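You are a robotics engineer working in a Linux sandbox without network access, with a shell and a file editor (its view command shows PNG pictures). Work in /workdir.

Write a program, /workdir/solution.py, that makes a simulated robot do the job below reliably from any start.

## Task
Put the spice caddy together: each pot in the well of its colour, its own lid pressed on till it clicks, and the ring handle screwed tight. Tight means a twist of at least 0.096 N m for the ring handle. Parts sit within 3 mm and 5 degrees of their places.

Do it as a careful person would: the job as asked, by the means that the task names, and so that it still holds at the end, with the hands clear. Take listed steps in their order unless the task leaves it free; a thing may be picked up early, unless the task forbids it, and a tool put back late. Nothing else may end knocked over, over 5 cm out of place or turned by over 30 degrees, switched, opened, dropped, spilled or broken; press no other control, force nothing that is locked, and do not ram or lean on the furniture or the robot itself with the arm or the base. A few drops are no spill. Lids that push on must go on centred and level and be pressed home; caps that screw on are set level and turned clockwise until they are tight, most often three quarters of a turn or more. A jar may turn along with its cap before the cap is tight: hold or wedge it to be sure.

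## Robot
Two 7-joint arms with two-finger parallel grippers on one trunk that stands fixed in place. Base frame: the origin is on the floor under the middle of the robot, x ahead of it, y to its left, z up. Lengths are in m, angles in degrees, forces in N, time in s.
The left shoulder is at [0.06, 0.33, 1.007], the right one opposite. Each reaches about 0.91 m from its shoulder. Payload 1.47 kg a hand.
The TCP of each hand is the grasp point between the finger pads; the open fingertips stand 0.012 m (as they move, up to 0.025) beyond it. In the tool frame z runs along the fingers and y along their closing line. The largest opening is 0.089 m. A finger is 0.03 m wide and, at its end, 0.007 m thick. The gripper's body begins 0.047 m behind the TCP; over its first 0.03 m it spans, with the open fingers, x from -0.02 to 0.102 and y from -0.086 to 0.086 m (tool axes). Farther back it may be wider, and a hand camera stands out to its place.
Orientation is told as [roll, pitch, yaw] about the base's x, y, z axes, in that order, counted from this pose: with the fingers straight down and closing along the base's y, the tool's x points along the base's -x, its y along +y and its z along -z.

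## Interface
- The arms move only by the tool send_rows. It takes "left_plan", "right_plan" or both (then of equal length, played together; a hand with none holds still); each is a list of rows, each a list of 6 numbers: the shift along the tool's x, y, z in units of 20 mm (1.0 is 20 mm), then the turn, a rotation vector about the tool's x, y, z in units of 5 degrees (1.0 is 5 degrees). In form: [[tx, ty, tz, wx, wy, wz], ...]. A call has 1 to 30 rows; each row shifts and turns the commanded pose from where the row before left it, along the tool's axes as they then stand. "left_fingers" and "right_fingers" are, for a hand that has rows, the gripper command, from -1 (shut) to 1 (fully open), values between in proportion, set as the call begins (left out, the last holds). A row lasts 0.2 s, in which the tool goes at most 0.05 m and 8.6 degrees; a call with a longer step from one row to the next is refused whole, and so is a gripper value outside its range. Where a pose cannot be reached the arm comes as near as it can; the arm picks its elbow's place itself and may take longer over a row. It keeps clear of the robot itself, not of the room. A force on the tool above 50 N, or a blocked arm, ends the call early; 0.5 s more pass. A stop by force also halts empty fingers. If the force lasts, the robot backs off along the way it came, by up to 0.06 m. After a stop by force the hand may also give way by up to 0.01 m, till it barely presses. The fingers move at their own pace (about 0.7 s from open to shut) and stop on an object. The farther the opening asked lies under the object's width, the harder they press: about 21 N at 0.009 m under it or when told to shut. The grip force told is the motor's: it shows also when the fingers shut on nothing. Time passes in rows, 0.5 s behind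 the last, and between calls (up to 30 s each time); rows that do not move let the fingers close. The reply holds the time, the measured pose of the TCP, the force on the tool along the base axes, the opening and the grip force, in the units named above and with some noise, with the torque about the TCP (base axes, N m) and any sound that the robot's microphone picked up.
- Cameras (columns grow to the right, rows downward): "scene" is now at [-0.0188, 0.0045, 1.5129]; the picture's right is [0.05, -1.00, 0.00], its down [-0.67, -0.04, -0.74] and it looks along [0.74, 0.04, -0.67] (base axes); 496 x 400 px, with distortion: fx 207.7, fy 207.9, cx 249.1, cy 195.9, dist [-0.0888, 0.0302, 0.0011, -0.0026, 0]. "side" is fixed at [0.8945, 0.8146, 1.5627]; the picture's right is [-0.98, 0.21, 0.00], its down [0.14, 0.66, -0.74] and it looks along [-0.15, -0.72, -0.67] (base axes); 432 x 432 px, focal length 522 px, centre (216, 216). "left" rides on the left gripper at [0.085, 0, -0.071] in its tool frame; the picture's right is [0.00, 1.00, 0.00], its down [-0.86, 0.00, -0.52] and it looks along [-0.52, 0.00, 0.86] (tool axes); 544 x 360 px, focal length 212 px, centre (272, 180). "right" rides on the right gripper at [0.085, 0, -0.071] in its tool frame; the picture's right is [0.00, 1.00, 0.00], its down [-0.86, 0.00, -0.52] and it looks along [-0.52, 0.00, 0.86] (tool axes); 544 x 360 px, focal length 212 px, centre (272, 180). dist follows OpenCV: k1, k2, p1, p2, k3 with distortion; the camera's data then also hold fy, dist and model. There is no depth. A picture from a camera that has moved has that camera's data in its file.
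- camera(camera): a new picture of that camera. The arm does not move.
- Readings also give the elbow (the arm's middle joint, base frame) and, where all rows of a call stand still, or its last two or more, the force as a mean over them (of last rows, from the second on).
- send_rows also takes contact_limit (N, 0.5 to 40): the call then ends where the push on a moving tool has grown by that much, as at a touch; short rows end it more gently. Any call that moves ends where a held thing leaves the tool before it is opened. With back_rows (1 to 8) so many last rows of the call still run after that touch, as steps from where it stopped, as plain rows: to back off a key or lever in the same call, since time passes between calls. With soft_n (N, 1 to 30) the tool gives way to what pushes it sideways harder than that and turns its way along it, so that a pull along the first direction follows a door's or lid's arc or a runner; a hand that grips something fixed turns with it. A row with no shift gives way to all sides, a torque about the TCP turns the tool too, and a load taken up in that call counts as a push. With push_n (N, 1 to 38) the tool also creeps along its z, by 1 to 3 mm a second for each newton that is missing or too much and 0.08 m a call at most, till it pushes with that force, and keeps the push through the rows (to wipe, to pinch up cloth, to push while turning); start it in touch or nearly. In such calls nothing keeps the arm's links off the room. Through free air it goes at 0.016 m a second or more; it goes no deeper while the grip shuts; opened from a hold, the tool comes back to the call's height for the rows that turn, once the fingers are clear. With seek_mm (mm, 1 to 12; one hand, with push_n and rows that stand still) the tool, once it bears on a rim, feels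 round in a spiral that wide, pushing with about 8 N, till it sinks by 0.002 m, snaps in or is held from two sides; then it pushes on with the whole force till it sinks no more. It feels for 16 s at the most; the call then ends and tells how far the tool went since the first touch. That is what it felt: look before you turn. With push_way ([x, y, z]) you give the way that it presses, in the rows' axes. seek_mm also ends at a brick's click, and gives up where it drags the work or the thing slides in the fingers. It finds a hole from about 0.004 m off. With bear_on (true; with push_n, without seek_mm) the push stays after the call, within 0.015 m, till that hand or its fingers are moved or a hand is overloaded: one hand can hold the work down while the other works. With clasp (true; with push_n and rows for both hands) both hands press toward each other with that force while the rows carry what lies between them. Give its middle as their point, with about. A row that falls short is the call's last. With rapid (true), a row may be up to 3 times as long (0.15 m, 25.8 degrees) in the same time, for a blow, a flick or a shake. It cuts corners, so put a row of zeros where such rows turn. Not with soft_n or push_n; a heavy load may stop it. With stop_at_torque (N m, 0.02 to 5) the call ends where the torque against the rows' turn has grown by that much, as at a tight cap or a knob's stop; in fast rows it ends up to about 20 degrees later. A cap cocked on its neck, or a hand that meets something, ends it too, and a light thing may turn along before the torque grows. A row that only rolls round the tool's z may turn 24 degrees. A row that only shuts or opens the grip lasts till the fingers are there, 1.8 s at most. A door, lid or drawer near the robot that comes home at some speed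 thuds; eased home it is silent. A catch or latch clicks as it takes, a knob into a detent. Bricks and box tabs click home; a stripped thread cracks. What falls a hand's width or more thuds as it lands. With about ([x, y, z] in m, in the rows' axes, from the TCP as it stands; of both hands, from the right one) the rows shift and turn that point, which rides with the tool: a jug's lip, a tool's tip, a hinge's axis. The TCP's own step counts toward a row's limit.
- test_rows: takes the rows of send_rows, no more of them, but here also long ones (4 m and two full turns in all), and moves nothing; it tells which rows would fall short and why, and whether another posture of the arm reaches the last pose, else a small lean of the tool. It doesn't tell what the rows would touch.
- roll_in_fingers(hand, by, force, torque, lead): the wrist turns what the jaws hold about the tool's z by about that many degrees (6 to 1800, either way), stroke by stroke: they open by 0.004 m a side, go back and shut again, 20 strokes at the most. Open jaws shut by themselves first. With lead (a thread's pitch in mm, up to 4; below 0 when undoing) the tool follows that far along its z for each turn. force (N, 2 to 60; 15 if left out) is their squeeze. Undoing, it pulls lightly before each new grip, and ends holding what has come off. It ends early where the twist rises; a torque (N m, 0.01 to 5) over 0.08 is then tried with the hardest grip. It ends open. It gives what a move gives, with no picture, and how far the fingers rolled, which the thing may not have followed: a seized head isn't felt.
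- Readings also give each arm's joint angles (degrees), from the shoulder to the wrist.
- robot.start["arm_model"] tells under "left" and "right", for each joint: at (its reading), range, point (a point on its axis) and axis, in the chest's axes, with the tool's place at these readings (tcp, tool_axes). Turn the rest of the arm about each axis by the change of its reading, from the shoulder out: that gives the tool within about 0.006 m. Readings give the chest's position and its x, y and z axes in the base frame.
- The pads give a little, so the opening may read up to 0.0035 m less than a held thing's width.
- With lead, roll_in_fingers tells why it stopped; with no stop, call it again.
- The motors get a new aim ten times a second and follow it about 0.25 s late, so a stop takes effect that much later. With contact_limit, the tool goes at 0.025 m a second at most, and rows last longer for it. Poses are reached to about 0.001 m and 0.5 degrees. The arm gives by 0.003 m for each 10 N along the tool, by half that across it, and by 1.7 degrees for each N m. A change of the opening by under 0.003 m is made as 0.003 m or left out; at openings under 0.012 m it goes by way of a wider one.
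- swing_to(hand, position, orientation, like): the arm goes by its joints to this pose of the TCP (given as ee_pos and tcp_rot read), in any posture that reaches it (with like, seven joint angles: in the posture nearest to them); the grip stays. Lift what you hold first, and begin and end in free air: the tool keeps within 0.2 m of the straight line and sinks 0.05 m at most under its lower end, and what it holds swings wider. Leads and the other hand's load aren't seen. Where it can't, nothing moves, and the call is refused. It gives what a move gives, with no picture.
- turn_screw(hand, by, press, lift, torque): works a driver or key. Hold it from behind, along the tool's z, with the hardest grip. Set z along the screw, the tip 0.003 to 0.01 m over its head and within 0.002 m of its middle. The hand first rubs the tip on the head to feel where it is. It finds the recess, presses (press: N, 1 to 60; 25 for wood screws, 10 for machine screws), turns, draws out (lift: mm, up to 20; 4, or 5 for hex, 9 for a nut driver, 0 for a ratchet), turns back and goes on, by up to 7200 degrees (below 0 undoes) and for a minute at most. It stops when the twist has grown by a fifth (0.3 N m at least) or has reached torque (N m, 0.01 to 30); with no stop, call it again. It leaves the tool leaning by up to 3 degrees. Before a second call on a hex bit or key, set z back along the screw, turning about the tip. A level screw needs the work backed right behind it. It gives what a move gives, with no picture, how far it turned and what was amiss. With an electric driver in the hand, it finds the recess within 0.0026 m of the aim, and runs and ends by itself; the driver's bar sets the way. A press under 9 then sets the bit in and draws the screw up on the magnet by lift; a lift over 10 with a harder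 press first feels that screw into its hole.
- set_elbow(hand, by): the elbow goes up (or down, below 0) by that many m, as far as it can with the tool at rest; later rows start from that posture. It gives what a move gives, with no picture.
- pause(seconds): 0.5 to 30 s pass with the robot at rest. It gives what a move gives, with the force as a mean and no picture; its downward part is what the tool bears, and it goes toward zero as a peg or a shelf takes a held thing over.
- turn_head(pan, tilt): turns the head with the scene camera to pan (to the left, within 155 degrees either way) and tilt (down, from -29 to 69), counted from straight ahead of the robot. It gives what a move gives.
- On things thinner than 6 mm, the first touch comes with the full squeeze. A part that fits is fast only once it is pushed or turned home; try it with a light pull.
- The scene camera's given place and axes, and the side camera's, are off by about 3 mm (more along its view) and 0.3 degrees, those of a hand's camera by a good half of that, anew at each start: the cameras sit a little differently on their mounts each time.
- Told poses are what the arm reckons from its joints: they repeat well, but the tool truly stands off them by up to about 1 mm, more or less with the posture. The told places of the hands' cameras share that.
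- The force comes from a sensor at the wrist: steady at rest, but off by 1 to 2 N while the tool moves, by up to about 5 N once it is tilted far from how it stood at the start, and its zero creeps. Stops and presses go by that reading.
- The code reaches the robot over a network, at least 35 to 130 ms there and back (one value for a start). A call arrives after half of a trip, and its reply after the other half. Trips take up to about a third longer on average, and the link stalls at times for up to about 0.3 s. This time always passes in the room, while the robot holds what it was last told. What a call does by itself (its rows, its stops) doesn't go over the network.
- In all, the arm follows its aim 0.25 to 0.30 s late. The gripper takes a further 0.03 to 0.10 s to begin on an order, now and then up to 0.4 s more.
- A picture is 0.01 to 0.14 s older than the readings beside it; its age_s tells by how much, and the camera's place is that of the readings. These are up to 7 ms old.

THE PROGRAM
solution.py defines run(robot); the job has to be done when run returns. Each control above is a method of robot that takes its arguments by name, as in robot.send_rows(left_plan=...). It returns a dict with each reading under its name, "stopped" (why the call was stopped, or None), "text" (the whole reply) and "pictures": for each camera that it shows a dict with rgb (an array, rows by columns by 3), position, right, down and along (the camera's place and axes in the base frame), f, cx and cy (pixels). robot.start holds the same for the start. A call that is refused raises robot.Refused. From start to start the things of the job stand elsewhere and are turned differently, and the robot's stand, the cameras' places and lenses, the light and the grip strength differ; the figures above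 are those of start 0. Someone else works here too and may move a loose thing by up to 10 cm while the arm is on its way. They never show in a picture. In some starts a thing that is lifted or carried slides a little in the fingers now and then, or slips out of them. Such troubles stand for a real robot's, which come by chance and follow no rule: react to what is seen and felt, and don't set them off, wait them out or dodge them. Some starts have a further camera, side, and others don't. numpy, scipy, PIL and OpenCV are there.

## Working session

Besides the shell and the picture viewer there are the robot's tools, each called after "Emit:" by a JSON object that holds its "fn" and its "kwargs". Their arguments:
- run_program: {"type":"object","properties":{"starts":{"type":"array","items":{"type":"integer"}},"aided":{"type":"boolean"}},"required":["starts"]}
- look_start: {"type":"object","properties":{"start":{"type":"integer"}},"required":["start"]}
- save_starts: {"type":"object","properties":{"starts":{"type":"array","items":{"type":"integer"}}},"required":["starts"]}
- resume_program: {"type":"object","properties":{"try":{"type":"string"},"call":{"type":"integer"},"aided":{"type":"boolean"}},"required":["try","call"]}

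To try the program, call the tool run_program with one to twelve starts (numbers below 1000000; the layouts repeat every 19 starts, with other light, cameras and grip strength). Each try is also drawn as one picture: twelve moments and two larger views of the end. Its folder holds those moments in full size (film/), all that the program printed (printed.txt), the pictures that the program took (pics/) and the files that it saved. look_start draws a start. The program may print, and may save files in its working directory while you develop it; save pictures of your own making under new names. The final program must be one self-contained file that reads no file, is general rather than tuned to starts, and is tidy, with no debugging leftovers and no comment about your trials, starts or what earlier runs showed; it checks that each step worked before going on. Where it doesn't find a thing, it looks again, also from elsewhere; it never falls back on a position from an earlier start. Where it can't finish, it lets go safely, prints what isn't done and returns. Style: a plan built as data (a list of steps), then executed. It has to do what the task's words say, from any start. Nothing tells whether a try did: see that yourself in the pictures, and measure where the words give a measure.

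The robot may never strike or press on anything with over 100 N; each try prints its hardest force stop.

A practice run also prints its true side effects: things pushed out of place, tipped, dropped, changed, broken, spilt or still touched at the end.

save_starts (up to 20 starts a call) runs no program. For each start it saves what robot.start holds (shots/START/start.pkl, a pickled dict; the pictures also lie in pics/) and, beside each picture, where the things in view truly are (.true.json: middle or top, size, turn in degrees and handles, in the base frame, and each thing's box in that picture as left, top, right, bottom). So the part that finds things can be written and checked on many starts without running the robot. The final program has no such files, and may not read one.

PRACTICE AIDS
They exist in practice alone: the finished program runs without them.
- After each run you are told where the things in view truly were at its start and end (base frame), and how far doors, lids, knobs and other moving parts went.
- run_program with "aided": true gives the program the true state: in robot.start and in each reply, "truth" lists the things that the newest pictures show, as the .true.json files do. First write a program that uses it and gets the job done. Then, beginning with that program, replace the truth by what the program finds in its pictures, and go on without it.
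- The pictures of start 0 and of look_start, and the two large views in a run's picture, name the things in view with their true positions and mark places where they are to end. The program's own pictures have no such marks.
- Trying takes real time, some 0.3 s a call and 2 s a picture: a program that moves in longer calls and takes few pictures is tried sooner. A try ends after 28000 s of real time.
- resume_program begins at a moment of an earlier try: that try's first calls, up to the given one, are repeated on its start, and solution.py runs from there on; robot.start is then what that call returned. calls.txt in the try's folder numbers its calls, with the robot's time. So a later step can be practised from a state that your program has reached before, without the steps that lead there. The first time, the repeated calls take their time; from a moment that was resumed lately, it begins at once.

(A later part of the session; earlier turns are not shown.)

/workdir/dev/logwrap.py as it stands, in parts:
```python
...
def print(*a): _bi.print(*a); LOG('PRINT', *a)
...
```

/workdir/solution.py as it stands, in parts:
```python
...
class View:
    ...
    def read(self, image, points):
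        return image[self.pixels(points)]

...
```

Emit:
{"fn": "run_program", "kwargs": {"starts": [2000,2001,2002,2003,2004,2005,2006,2007,2008,2009,2010,2011]}}

```text
start 2000: the program ran to its end; ended at 570 s after 300 calls; force stops 0; side effects: none; picture: runs/035_start2000/film.png
truly, at the start (base frame, m): caddy plate middle [0.715, 0.031, 0.758], turned -100.0 degrees; red spice pot middle [0.611, 0.296, 0.77], turned -84.0 degrees; green spice pot middle [0.738, 0.308, 0.77], turned -105.0 degrees; blue spice pot middle [0.561, 0.181, 0.77], turned -87.0 degrees; white spice pot middle [0.671, 0.211, 0.77], turned -62.0 degrees; ring handle middle [0.533, -0.255, 0.757], turned -180.0 degrees; red pot lid middle [0.736, -0.156, 0.769], turned -95.0 degrees; green pot lid middle [0.661, -0.107, 0.769], turned 1.0 degrees; blue pot lid middle [0.745, -0.236, 0.769], turned -24.0 degrees; white pot lid middle [0.642, -0.253, 0.769], turned 72.0 degrees
truly, at the end (base frame, m): caddy plate middle [0.716, 0.032, 0.758], turned -101.0 degrees; red spice pot middle [0.688, 0.073, 0.774], turned -101.0 degrees; green spice pot middle [0.675, 0.004, 0.774], turned -107.0 degrees; blue spice pot middle [0.745, -0.01, 0.774], turned -104.0 degrees; white spice pot middle [0.758, 0.059, 0.774], turned -64.0 degrees; ring handle middle [0.716, 0.032, 0.811], turned 20.0 degrees; red pot lid middle [0.688, 0.073, 0.807], turned -81.0 degrees; green pot lid middle [0.675, 0.004, 0.807], turned 14.0 degrees; blue pot lid middle [0.745, -0.01, 0.807], turned -11.0 degrees; white pot lid middle [0.758, 0.059, 0.807], turned 101.0 degrees; water jug middle [0.65, 0.7, 0.855], turned -160.0 degrees; plain brass plate middle [0.75, -0.41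, 0.76], turned 0.0 degrees
The spice caddy is together.

start 2001: the program ran to its end; ended at 800 s after 380 calls; force stops 0; side effects: none; picture: runs/035_start2001/film.png
truly, at the start (base frame, m): caddy plate middle [0.673, 0.04, 0.758], turned -107.0 degrees; red spice pot middle [0.626, 0.273, 0.77], turned -95.0 degrees; green spice pot middle [0.775, 0.268, 0.77], turned -113.0 degrees; blue spice pot middle [0.605, 0.204, 0.77], turned -90.0 degrees; white spice pot middle [0.709, 0.193, 0.77], turned -87.0 degrees; ring handle middle [0.698, -0.248, 0.757], turned 92.0 degrees; red pot lid middle [0.661, -0.146, 0.769], turned -145.0 degrees; green pot lid middle [0.564, -0.157, 0.769], turned -94.0 degrees; blue pot lid middle [0.758, -0.207, 0.769], turned 123.0 degrees; white pot lid middle [0.568, -0.269, 0.769], turned 177.0 degrees; water jug middle [0.65, 0.7, 0.855], turned -160.0 degrees
truly, at the end (base frame, m): caddy plate middle [0.672, 0.038, 0.758], turned -107.0 degrees; red spice pot middle [0.648, 0.083, 0.774], turned -125.0 degrees; green spice pot middle [0.628, 0.014, 0.774], turned -113.0 degrees; blue spice pot middle [0.696, -0.005, 0.774], turned -130.0 degrees; white spice pot middle [0.716, 0.062, 0.774], turned -30.0 degrees; ring handle middle [0.672, 0.038, 0.811], turned -102.0 degrees; red pot lid middle [0.648, 0.083, 0.807], turned -133.0 degrees; green pot lid middle [0.628, 0.014, 0.807], turned -79.0 degrees; blue pot lid middle [0.696, -0.005, 0.807], turned 107.0 degrees; white pot lid middle [0.716, 0.062, 0.807], turned -153.0 degrees; water jug middle [0.65, 0.7, 0.855], turned -160.0 degrees; plain brass plate middle [0.75, -0.41, 0.76], turned 0.0 degrees
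put the white pot in its well: the left arm stopped: stopped in row 13 (left hand): the held thing left the tool; the commanded pose is now the measured one
The spice caddy is together.

start 2002: the program ran to its end; ended at 610 s after 309 calls; force stops 0; side effects: none; picture: runs/035_start2002/film.png
truly, at the start (base frame, m): caddy plate middle [0.668, 0.045, 0.758], turned -102.0 degrees; red spice pot middle [0.631, 0.299, 0.77], turned -91.0 degrees; green spice pot middle [0.765, 0.298, 0.77], turned -78.0 degrees; blue spice pot middle [0.61, 0.208, 0.77], turned -60.0 degrees; white spice pot middle [0.755, 0.212, 0.77], turned -89.0 degrees; ring handle middle [0.773, -0.126, 0.757], turned -111.0 degrees; red pot lid middle [0.66, -0.11, 0.769], turned 177.0 degrees; green pot lid middle [0.569, -0.125, 0.769], turned -99.0 degrees; blue pot lid middle [0.787, -0.256, 0.769], turned -114.0 degrees; white pot lid middle [0.652, -0.235, 0.769], turned 174.0 degrees; water jug middle [0.65, 0.7, 0.855], turned -160.0 degrees
truly, at the end (base frame, m): caddy plate middle [0.665, 0.044, 0.758], turned -102.0 degrees; red spice pot middle [0.638, 0.086, 0.774], turned -122.0 degrees; green spice pot middle [0.624, 0.016, 0.774], turned -79.0 degrees; blue spice pot middle [0.693, 0.002, 0.774], turned -75.0 degrees; white spice pot middle [0.707, 0.071, 0.774], turned -29.0 degrees; ring handle middle [0.665, 0.044, 0.811], turned -103.0 degrees; red pot lid middle [0.638, 0.086, 0.807], turned -167.0 degrees; green pot lid middle [0.624, 0.016, 0.807], turned -85.0 degrees; blue pot lid middle [0.693, 0.002, 0.807], turned -85.0 degrees; white pot lid middle [0.707, 0.071, 0.807], turned -156.0 degrees; water jug middle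 [0.65, 0.7, 0.855], turned -160.0 degrees; plain brass plate middle [0.75, -0.41, 0.76], turned 0.0 degrees
The spice caddy is together.

start 2003: the program ran to its end; ended at 641 s after 327 calls; force stops 0; side effects: none; picture: runs/035_start2003/film.png
truly, at the start (base frame, m): caddy plate middle [0.688, 0.057, 0.758], turned -94.0 degrees; red spice pot middle [0.613, 0.33, 0.77], turned -73.0 degrees; green spice pot middle [0.814, 0.311, 0.77], turned -118.0 degrees; blue spice pot middle [0.589, 0.253, 0.77], turned -98.0 degrees; white spice pot middle [0.7, 0.2, 0.77], turned -89.0 degrees; ring handle middle [0.74, -0.132, 0.757], turned -157.0 degrees; red pot lid middle [0.557, -0.117, 0.769], turned 170.0 degrees; green pot lid middle [0.747, -0.251, 0.769], turned -104.0 degrees; blue pot lid middle [0.644, -0.254, 0.769], turned -18.0 degrees; white pot lid middle [0.56, -0.249, 0.769], turned 49.0 degrees
truly, at the end (base frame, m): caddy plate middle [0.688, 0.057, 0.758], turned -94.0 degrees; red spice pot middle [0.655, 0.094, 0.774], turned -88.0 degrees; green spice pot middle [0.65, 0.024, 0.774], turned -164.0 degrees; blue spice pot middle [0.72, 0.019, 0.774], turned -143.0 degrees; white spice pot middle [0.726, 0.09, 0.774], turned -150.0 degrees; ring handle middle [0.688, 0.057, 0.811], turned -104.0 degrees; red pot lid middle [0.655, 0.094, 0.807], turned -161.0 degrees; green pot lid middle [0.65, 0.024, 0.807], turned -74.0 degrees; blue pot lid middle [0.72, 0.019, 0.807], turned 12.0 degrees; white pot lid middle [0.726, 0.09, 0.807], turned 78.0 degrees; water jug middle [0.65, 0.7, 0.855], turned -160.0 degrees; plain brass plate middle [0.75, -0.41, 0.76], turned 0.0 degrees
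The spice caddy is together.

start 2004: the program ran to its end; ended at 723 s after 372 calls; force stops 0; side effects: none; picture: runs/035_start2004/film.png
truly, at the start (base frame, m): caddy plate middle [0.718, -0.065, 0.758], turned -89.0 degrees; red spice pot middle [0.622, 0.216, 0.77], turned -68.0 degrees; green spice pot middle [0.754, 0.178, 0.77], turned -106.0 degrees; blue spice pot middle [0.572, 0.132, 0.77], turned -82.0 degrees; white spice pot middle [0.823, 0.079, 0.77], turned -80.0 degrees; ring handle middle [0.748, -0.333, 0.757], turned -151.0 degrees; red pot lid middle [0.645, -0.256, 0.769], turned -98.0 degrees; green pot lid middle [0.537, -0.212, 0.769], turned -55.0 degrees; blue pot lid middle [0.727, -0.228, 0.769], turned 42.0 degrees; white pot lid middle [0.568, -0.34, 0.769], turned 125.0 degrees
truly, at the end (base frame, m): caddy plate middle [0.718, -0.065, 0.758], turned -89.0 degrees; red spice pot middle [0.682, -0.03, 0.774], turned -100.0 degrees; green spice pot middle [0.684, -0.101, 0.774], turned -167.0 degrees; blue spice pot middle [0.754, -0.1, 0.774], turned -107.0 degrees; white spice pot middle [0.753, -0.029, 0.774], turned -140.0 degrees; ring handle middle [0.718, -0.065, 0.811], turned 66.0 degrees; red pot lid middle [0.682, -0.03, 0.807], turned -68.0 degrees; green pot lid middle [0.684, -0.101, 0.807], turned -55.0 degrees; blue pot lid middle [0.754, -0.1, 0.807], turned 76.0 degrees; white pot lid middle [0.753, -0.029, 0.807], turned 154.0 degrees; water jug middle [0.65, 0.6, 0.855], turned -160.0 degrees; plain brass plate middle [0.75, -0.51, 0.76], turned 0.0 degrees
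put the blue pot in its well: the right arm stopped: stopped in row 5 (right hand): the held thing left the tool; the commanded pose is now the measured one
freeing the right hand: the right arm stopped: stopped in row 3 (right hand): the held thing left the tool; the commanded pose is now the measured one
put the red pot in its well: the left arm stopped: stopped in row 4 (left hand): the held thing left the tool; the commanded pose is now the measured one
press the blue lid on: the right arm stopped: stopped in row 4 (right hand): the held thing left the tool; the commanded pose is now the measured one
set the ring handle on the stud: the right arm stopped: stopped in row 4 (right hand): the held thing left the tool; the commanded pose is now the measured one
The spice caddy is together.

start 2005: the program ran to its end; ended at 651 s after 332 calls; force stops 0; side effects: none; picture: runs/035_start2005/film.png
truly, at the start (base frame, m): caddy plate middle [0.756, 0.058, 0.758], turned -81.0 degrees; red spice pot middle [0.569, 0.288, 0.77], turned -112.0 degrees; green spice pot middle [0.65, 0.307, 0.77], turned -88.0 degrees; blue spice pot middle [0.59, 0.104, 0.77], turned -83.0 degrees; white spice pot middle [0.734, 0.204, 0.77], turned -66.0 degrees; ring handle middle [0.743, -0.092, 0.757], turned 170.0 degrees; red pot lid middle [0.619, -0.107, 0.769], turned -107.0 degrees; green pot lid middle [0.723, -0.196, 0.769], turned -6.0 degrees; blue pot lid middle [0.635, -0.24, 0.769], turned 74.0 degrees; white pot lid middle [0.542, -0.261, 0.769], turned -86.0 degrees; water jug middle [0.65, 0.7, 0.855], turned -160.0 degrees
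truly, at the end (base frame, m): caddy plate middle [0.755, 0.059, 0.758], turned -81.0 degrees; red spice pot middle [0.715, 0.088, 0.774], turned -128.0 degrees; green spice pot middle [0.726, 0.019, 0.774], turned -119.0 degrees; blue spice pot middle [0.796, 0.03, 0.774], turned -67.0 degrees; white spice pot middle [0.785, 0.099, 0.774], turned -111.0 degrees; ring handle middle [0.755, 0.059, 0.811], turned -156.0 degrees; red pot lid middle [0.715, 0.088, 0.807], turned -93.0 degrees; green pot lid middle [0.726, 0.019, 0.807], turned 9.0 degrees; blue pot lid middle [0.796, 0.03, 0.807], turned 104.0 degrees; white pot lid middle [0.785, 0.099, 0.807], turned -56.0 degrees; water jug middle [0.65, 0.7, 0.855], turned -160.0 degrees; plain brass plate middle [0.75, -0.41, 0.76], turned 0.0 degrees
The spice caddy is together.

start 2006: the program ran to its end; ended at 660 s after 331 calls; force stops 0; side effects: none; picture: runs/035_start2006/film.png
truly, at the start (base frame, m): caddy plate middle [0.723, 0.041, 0.758], turned -88.0 degrees; red spice pot middle [0.606, 0.338, 0.77], turned -88.0 degrees; green spice pot middle [0.696, 0.326, 0.77], turned -59.0 degrees; blue spice pot middle [0.609, 0.172, 0.77], turned -91.0 degrees; white spice pot middle [0.725, 0.229, 0.77], turned -123.0 degrees; ring handle middle [0.786, -0.212, 0.757], turned 105.0 degrees; red pot lid middle [0.673, -0.203, 0.769], turned -25.0 degrees; green pot lid middle [0.571, -0.162, 0.769], turned -53.0 degrees; blue pot lid middle [0.708, -0.108, 0.769], turned 179.0 degrees; white pot lid middle [0.595, -0.268, 0.769], turned -177.0 degrees
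truly, at the end (base frame, m): caddy plate middle [0.724, 0.041, 0.758], turned -88.0 degrees; red spice pot middle [0.688, 0.075, 0.774], turned -104.0 degrees; green spice pot middle [0.689, 0.003, 0.774], turned -45.0 degrees; blue spice pot middle [0.76, 0.006, 0.774], turned -127.0 degrees; white spice pot middle [0.758, 0.077, 0.774], turned 176.0 degrees; ring handle middle [0.724, 0.041, 0.811], turned 18.0 degrees; red pot lid middle [0.688, 0.075, 0.807], turned -11.0 degrees; green pot lid middle [0.689, 0.003, 0.807], turned -38.0 degrees; blue pot lid middle [0.76, 0.006, 0.807], turned -166.0 degrees; white pot lid middle [0.758, 0.077, 0.807], turned -147.0 degrees; water jug middle [0.65, 0.7, 0.855], turned -160.0 degrees; plain brass plate middle [0.75, -0.41, 0.76], turned 0.0 degrees
put the blue pot in its well: the blue pot is not where it was
The spice caddy is together.

start 2007: the program ran to its end; ended at 636 s after 317 calls; force stops 0; side effects: none; picture: runs/035_start2007/film.png
truly, at the start (base frame, m): caddy plate middle [0.683, -0.072, 0.758], turned -65.0 degrees; red spice pot middle [0.6, 0.225, 0.77], turned -88.0 degrees; green spice pot middle [0.715, 0.216, 0.77], turned -89.0 degrees; blue spice pot middle [0.583, 0.148, 0.77], turned -88.0 degrees; white spice pot middle [0.703, 0.131, 0.77], turned -115.0 degrees; ring handle middle [0.656, -0.194, 0.762], turned 154.0 degrees; red pot lid middle [0.779, -0.25, 0.769], turned 103.0 degrees; green pot lid middle [0.63, -0.332, 0.769], turned 57.0 degrees; blue pot lid middle [0.746, -0.336, 0.769], turned -97.0 degrees; white pot lid middle [0.545, -0.355, 0.769], turned -174.0 degrees
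truly, at the end (base frame, m): caddy plate middle [0.682, -0.072, 0.758], turned -65.0 degrees; red spice pot middle [0.636, -0.055, 0.774], turned -104.0 degrees; green spice pot middle [0.666, -0.119, 0.774], turned -89.0 degrees; blue spice pot middle [0.729, -0.089, 0.774], turned -117.0 degrees; white spice pot middle [0.7, -0.025, 0.774], turned -146.0 degrees; ring handle middle [0.682, -0.072, 0.811], turned -110.0 degrees; red pot lid middle [0.636, -0.055, 0.807], turned 132.0 degrees; green pot lid middle [0.666, -0.119, 0.807], turned 72.0 degrees; blue pot lid middle [0.729, -0.089, 0.807], turned -82.0 degrees; white pot lid middle [0.7, -0.025, 0.807], turned -145.0 degrees; water jug middle [0.65, 0.6, 0.855], turned -160.0 degrees; plain brass plate middle [0.75, -0.51, 0.76], turned 0.0 degrees
The spice caddy is together.

start 2008: the program ran to its end; ended at 651 s after 337 calls; force stops 0; side effects: none; picture: runs/035_start2008/film.png
truly, at the start (base frame, m): caddy plate middle [0.666, 0.055, 0.758], turned -99.0 degrees; red spice pot middle [0.584, 0.289, 0.77], turned -57.0 degrees; green spice pot middle [0.807, 0.224, 0.77], turned -50.0 degrees; blue spice pot middle [0.603, 0.196, 0.77], turned -98.0 degrees; white spice pot middle [0.701, 0.231, 0.77], turned -79.0 degrees; ring handle middle [0.781, -0.137, 0.757], turned 139.0 degrees; red pot lid middle [0.583, -0.144, 0.769], turned 5.0 degrees; green pot lid middle [0.544, -0.256, 0.769], turned -13.0 degrees; blue pot lid middle [0.68, -0.124, 0.769], turned 138.0 degrees; white pot lid middle [0.661, -0.241, 0.769], turned -41.0 degrees
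truly, at the end (base frame, m): caddy plate middle [0.666, 0.054, 0.758], turned -99.0 degrees; red spice pot middle [0.637, 0.095, 0.774], turned -72.0 degrees; green spice pot middle [0.626, 0.025, 0.774], turned -35.0 degrees; blue spice pot middle [0.697, 0.014, 0.774], turned -114.0 degrees; white spice pot middle [0.707, 0.084, 0.774], turned -139.0 degrees; ring handle middle [0.666, 0.054, 0.811], turned -159.0 degrees; red pot lid middle [0.637, 0.095, 0.807], turned 35.0 degrees; green pot lid middle [0.626, 0.025, 0.807], turned 2.0 degrees; blue pot lid middle [0.697, 0.014, 0.807], turned 152.0 degrees; white pot lid middle [0.707, 0.084, 0.807], turned -27.0 degrees; water jug middle [0.65, 0.7, 0.855], turned -160.0 degrees; plain brass plate middle [0.75, -0.41, 0.76], turned 0.0 degrees
press the green lid on: the green lid is not where it was
The spice caddy is together.

start 2009: the program ran to its end; ended at 660 s after 337 calls; force stops 0; side effects: none; picture: runs/035_start2009/film.png
truly, at the start (base frame, m): caddy plate middle [0.726, 0.154, 0.758], turned -76.0 degrees; red spice pot middle [0.576, 0.406, 0.77], turned -61.0 degrees; green spice pot middle [0.733, 0.413, 0.77], turned -63.0 degrees; blue spice pot middle [0.571, 0.298, 0.77], turned -63.0 degrees; white spice pot middle [0.693, 0.311, 0.77], turned -64.0 degrees; ring handle middle [0.553, -0.065, 0.757], turned 100.0 degrees; red pot lid middle [0.796, -0.068, 0.769], turned -83.0 degrees; green pot lid middle [0.617, -0.014, 0.769], turned -97.0 degrees; blue pot lid middle [0.666, -0.136, 0.769], turned -160.0 degrees; white pot lid middle [0.706, -0.015, 0.769], turned -76.0 degrees; plain brass plate middle [0.75, -0.31, 0.76], turned 0.0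 degrees
truly, at the end (base frame, m): caddy plate middle [0.725, 0.154, 0.758], turned -76.0 degrees; red spice pot middle [0.683, 0.18, 0.774], turned -63.0 degrees; green spice pot middle [0.7, 0.112, 0.774], turned -93.0 degrees; blue spice pot middle [0.769, 0.128, 0.774], turned -78.0 degrees; white spice pot middle [0.752, 0.197, 0.774], turned -121.0 degrees; ring handle middle [0.725, 0.154, 0.811], turned -150.0 degrees; red pot lid middle [0.683, 0.18, 0.807], turned -53.0 degrees; green pot lid middle [0.7, 0.112, 0.807], turned -97.0 degrees; blue pot lid middle [0.769, 0.128, 0.807], turned -130.0 degrees; white pot lid middle [0.752, 0.197, 0.807], turned -61.0 degrees; plain brass plate middle [0.75, -0.31, 0.76], turned 0.0 degrees
put the red pot in its well: the left arm stopped: stopped in row 4 (left hand): the held thing left the tool; the commanded pose is now the measured one
The spice caddy is together.

start 2010: the program ran to its end; ended at 647 s after 337 calls; force stops 0; side effects: none; picture: runs/035_start2010/film.png
truly, at the start (base frame, m): caddy plate middle [0.685, -0.048, 0.758], turned -80.0 degrees; red spice pot middle [0.573, 0.2, 0.77], turned -83.0 degrees; green spice pot middle [0.74, 0.237, 0.77], turned -123.0 degrees; blue spice pot middle [0.592, 0.108, 0.77], turned -105.0 degrees; white spice pot middle [0.764, 0.14, 0.77], turned -87.0 degrees; ring handle middle [0.743, -0.211, 0.757], turned 73.0 degrees; red pot lid middle [0.576, -0.251, 0.769], turned 54.0 degrees; green pot lid middle [0.786, -0.305, 0.769], turned -80.0 degrees; blue pot lid middle [0.667, -0.337, 0.769], turned -107.0 degrees; white pot lid middle [0.568, -0.356, 0.769], turned -161.0 degrees
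truly, at the end (base frame, m): caddy plate middle [0.684, -0.046, 0.758], turned -80.0 degrees; red spice pot middle [0.643, -0.018, 0.774], turned -98.0 degrees; green spice pot middle [0.655, -0.087, 0.774], turned -138.0 degrees; blue spice pot middle [0.726, -0.075, 0.774], turned -119.0 degrees; white spice pot middle [0.714, -0.005, 0.774], turned -133.0 degrees; ring handle middle [0.684, -0.046, 0.811], turned -109.0 degrees; red pot lid middle [0.643, -0.018, 0.807], turned 70.0 degrees; green pot lid middle [0.655, -0.087, 0.807], turned -89.0 degrees; blue pot lid middle [0.726, -0.075, 0.807], turned -92.0 degrees; white pot lid middle [0.714, -0.005, 0.807], turned -131.0 degrees; water jug middle [0.65, 0.6, 0.855], turned -160.0 degrees; plain brass plate middle [0.75, -0.51, 0.76], turned 0.0 degrees
put the blue pot in its well: the blue pot is not where it was
press the green lid on: the right arm stopped: stopped in row 4 (right hand): the held thing left the tool; the commanded pose is now the measured one
The spice caddy is together.

start 2011: the program ran to its end; ended at 605 s after 318 calls; force stops 0; side effects: none; picture: runs/035_start2011/film.png
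truly, at the start (base frame, m): caddy plate middle [0.703, 0.088, 0.758], turned -76.0 degrees; red spice pot middle [0.571, 0.337, 0.77], turned -94.0 degrees; green spice pot middle [0.823, 0.253, 0.77], turned -82.0 degrees; blue spice pot middle [0.696, 0.328, 0.77], turned -96.0 degrees; white spice pot middle [0.725, 0.245, 0.77], turned -65.0 degrees; ring handle middle [0.745, -0.19, 0.757], turned 146.0 degrees; red pot lid middle [0.733, -0.093, 0.769], turned -93.0 degrees; green pot lid middle [0.539, -0.061, 0.769], turned 72.0 degrees; blue pot lid middle [0.64, -0.153, 0.769], turned 144.0 degrees; white pot lid middle [0.551, -0.163, 0.769], turned -126.0 degrees; water jug middle [0.65, 0.75, 0.855], turned -160.0 degrees
truly, at the end (base frame, m): caddy plate middle [0.702, 0.088, 0.758], turned -77.0 degrees; red spice pot middle [0.66, 0.114, 0.774], turned -107.0 degrees; green spice pot middle [0.677, 0.046, 0.774], turned -112.0 degrees; blue spice pot middle [0.745, 0.062, 0.774], turned -111.0 degrees; white spice pot middle [0.729, 0.131, 0.774], turned -125.0 degrees; ring handle middle [0.702, 0.088, 0.811], turned -159.0 degrees; red pot lid middle [0.66, 0.114, 0.807], turned -77.0 degrees; green pot lid middle [0.677, 0.046, 0.807], turned 72.0 degrees; blue pot lid middle [0.745, 0.062, 0.807], turned 159.0 degrees; white pot lid middle [0.729, 0.131, 0.807], turned -95.0 degrees; plain brass plate middle [0.75, -0.36, 0.76], turned 0.0 degrees; water jug middle [0.65, 0.75, 0.855], turned -160.0 degrees
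The spice caddy is together.
```

```bash
cd /workdir && cmp solution.py dev/final_v2.py && echo same && wc -l solution.py && ls runs | tail -15 && ls runs/035_start2004
```

```text
same
1611 solution.py
034_start16
034_start4
034_start8
035_start2000
035_start2001
035_start2002
035_start2003
035_start2004
035_start2005
035_start2006
035_start2007
035_start2008
035_start2009
035_start2010
035_start2011
calls.txt
film
film.png
pics
printed.txt
solution.py
```

```bash
cd /workdir && grep -nE "open\(|truth|pickle|\.json|imwrite|save|start[ _]?[0-9]|trial|debug|TODO" solution.py; python -m pyflakes solution.py 2>/dev/null; python -c "import ast;ast.parse(open('solution.py').read());print('ok')"; sed -n 1,60p solution.py
```

```text
ok
"""Puts the spice caddy together: pots into their wells, lids pressed on, ring handle screwed tight.

Lengths are in metres, angles in degrees, forces in newtons. Everything is found with the hand cameras.
"""
from collections import Counter
from contextlib import suppress
from functools import cache
from itertools import product
from typing import NamedTuple

import cv2
import numpy as np
from scipy.spatial.transform import Rotation

UP = np.array([0.0, 0.0, 1.0])
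TABLE = 0.75
COLOURS = ("blue", "white", "red", "green")     # anticlockwise round the plate, the first on its x axis
WELL_CIRCLE = 0.05                              # from the plate's middle to a well's
WELL_FLOOR = 0.004                              # over the table
LID_SEAT = 0.0345                               # a closed lid's underside over its pot's
THREAD_START = 0.013                            # the flange over the table where the thread takes
PITCH = 0.001
RING_MIDDLE = 0.085                             # over the flange
ON_ITS_SIDE = {"pot": (0.0253, 0.0), "lid": (0.025, 35.0), "handle": (0.0115, 4.6)}    # height of the origin, slope

# Outlines as (radius, height) from the underside up. The handle's ring is not part of its outline.
OUTLINE = {kind: np.array(points) / 1000 for kind, points in {
    "plate": [(84, 0), (84, 10)],
    "pot": [(18, 0), (18, 6), (25, 9.5), (25, 37), (25.5, 37), (25.5, 40)],
    "lid": [(22, 0), (22, 5.5), (26, 5.5), (26, 7.5), (23.7, 7.5), (20, 13), (15, 16.3), (4.5, 18.5),
            (4.5, 24), (8, 25), (8, 33), (0, 38)],
    "handle": [(11.5, 0), (11.5, 3.5), (7.3, 10), (6.7, 21), (8, 30), (4.7, 60), (6.5, 64.5), (4, 68)],
}.items()}
RING_RADIUS, RING_TUBE = 0.01575, 0.0036
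HEIGHT = {"plate": 0.010, "pot": 0.040, "lid": 0.038, "handle": 0.104}


class Setback(Exception):
    """A step went wrong in a way that another attempt may put right."""


class OutOfReach(Setback):
    """An arm fell short of a pose."""


# ---------------------------------------------------------------- geometry

def way(angle):
    return np.array([np.cos(np.radians(angle)), np.sin(np.radians(angle)), 0.0 * angle]).T


def bearing(vector):
    return float(np.degrees(np.arctan2(vector[1], vector[0])))


def wrap(angle):
    return (angle + 180) % 360 - 180


def turn(axis, angle):
```

View /workdir/runs/035_start2004/film.png

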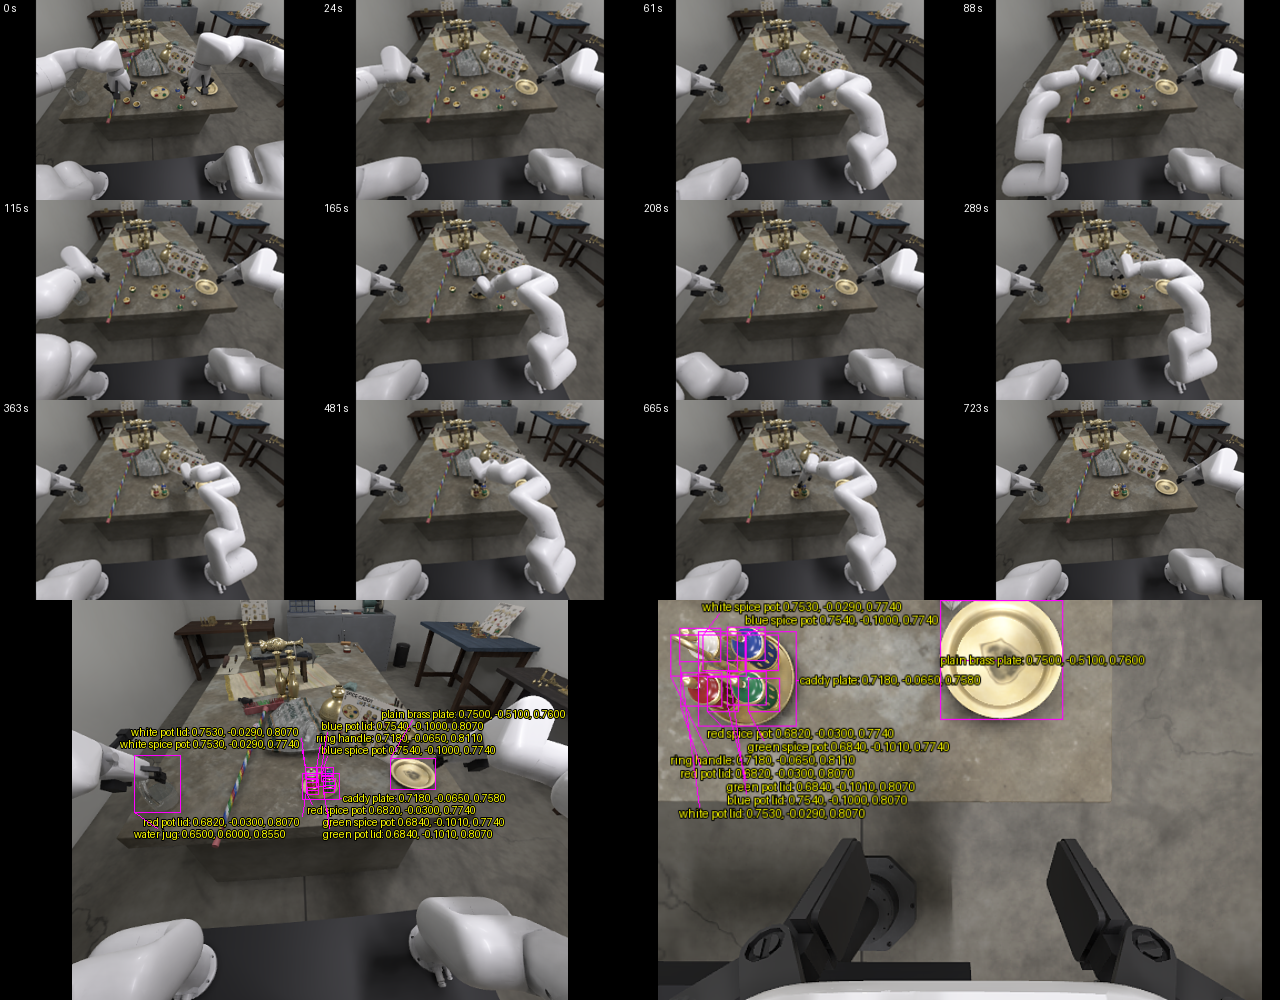

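```bash
cd /workdir && for d in runs/035_start20*; do cmp -s $d/solution.py solution.py && s=same || s=DIFF; echo "== $d $s"; cat $d/printed.txt; done
```

```text
== runs/035_start2000 same
The spice caddy is together.
== runs/035_start2001 same
put the white pot in its well: the left arm stopped: stopped in row 13 (left hand): the held thing left the tool; the commanded pose is now the measured one
The spice caddy is together.
== runs/035_start2002 same
The spice caddy is together.
== runs/035_start2003 same
The spice caddy is together.
== runs/035_start2004 same
put the blue pot in its well: the right arm stopped: stopped in row 5 (right hand): the held thing left the tool; the commanded pose is now the measured one
freeing the right hand: the right arm stopped: stopped in row 3 (right hand): the held thing left the tool; the commanded pose is now the measured one
put the red pot in its well: the left arm stopped: stopped in row 4 (left hand): the held thing left the tool; the commanded pose is now the measured one
press the blue lid on: the right arm stopped: stopped in row 4 (right hand): the held thing left the tool; the commanded pose is now the measured one
set the ring handle on the stud: the right arm stopped: stopped in row 4 (right hand): the held thing left the tool; the commanded pose is now the measured one
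The spice caddy is together.
== runs/035_start2005 same
The spice caddy is together.
== runs/035_start2006 same
put the blue pot in its well: the blue pot is not where it was
The spice caddy is together.
== runs/035_start2007 same
The spice caddy is together.
== runs/035_start2008 same
press the green lid on: the green lid is not where it was
The spice caddy is together.
== runs/035_start2009 same
put the red pot in its well: the left arm stopped: stopped in row 4 (left hand): the held thing left the tool; the commanded pose is now the measured one
The spice caddy is together.
== runs/035_start2010 same
put the blue pot in its well: the blue pot is not where it was
press the green lid on: the right arm stopped: stopped in row 4 (right hand): the held thing left the tool; the commanded pose is now the measured one
The spice caddy is together.
== runs/035_start2011 same
The spice caddy is together.
```

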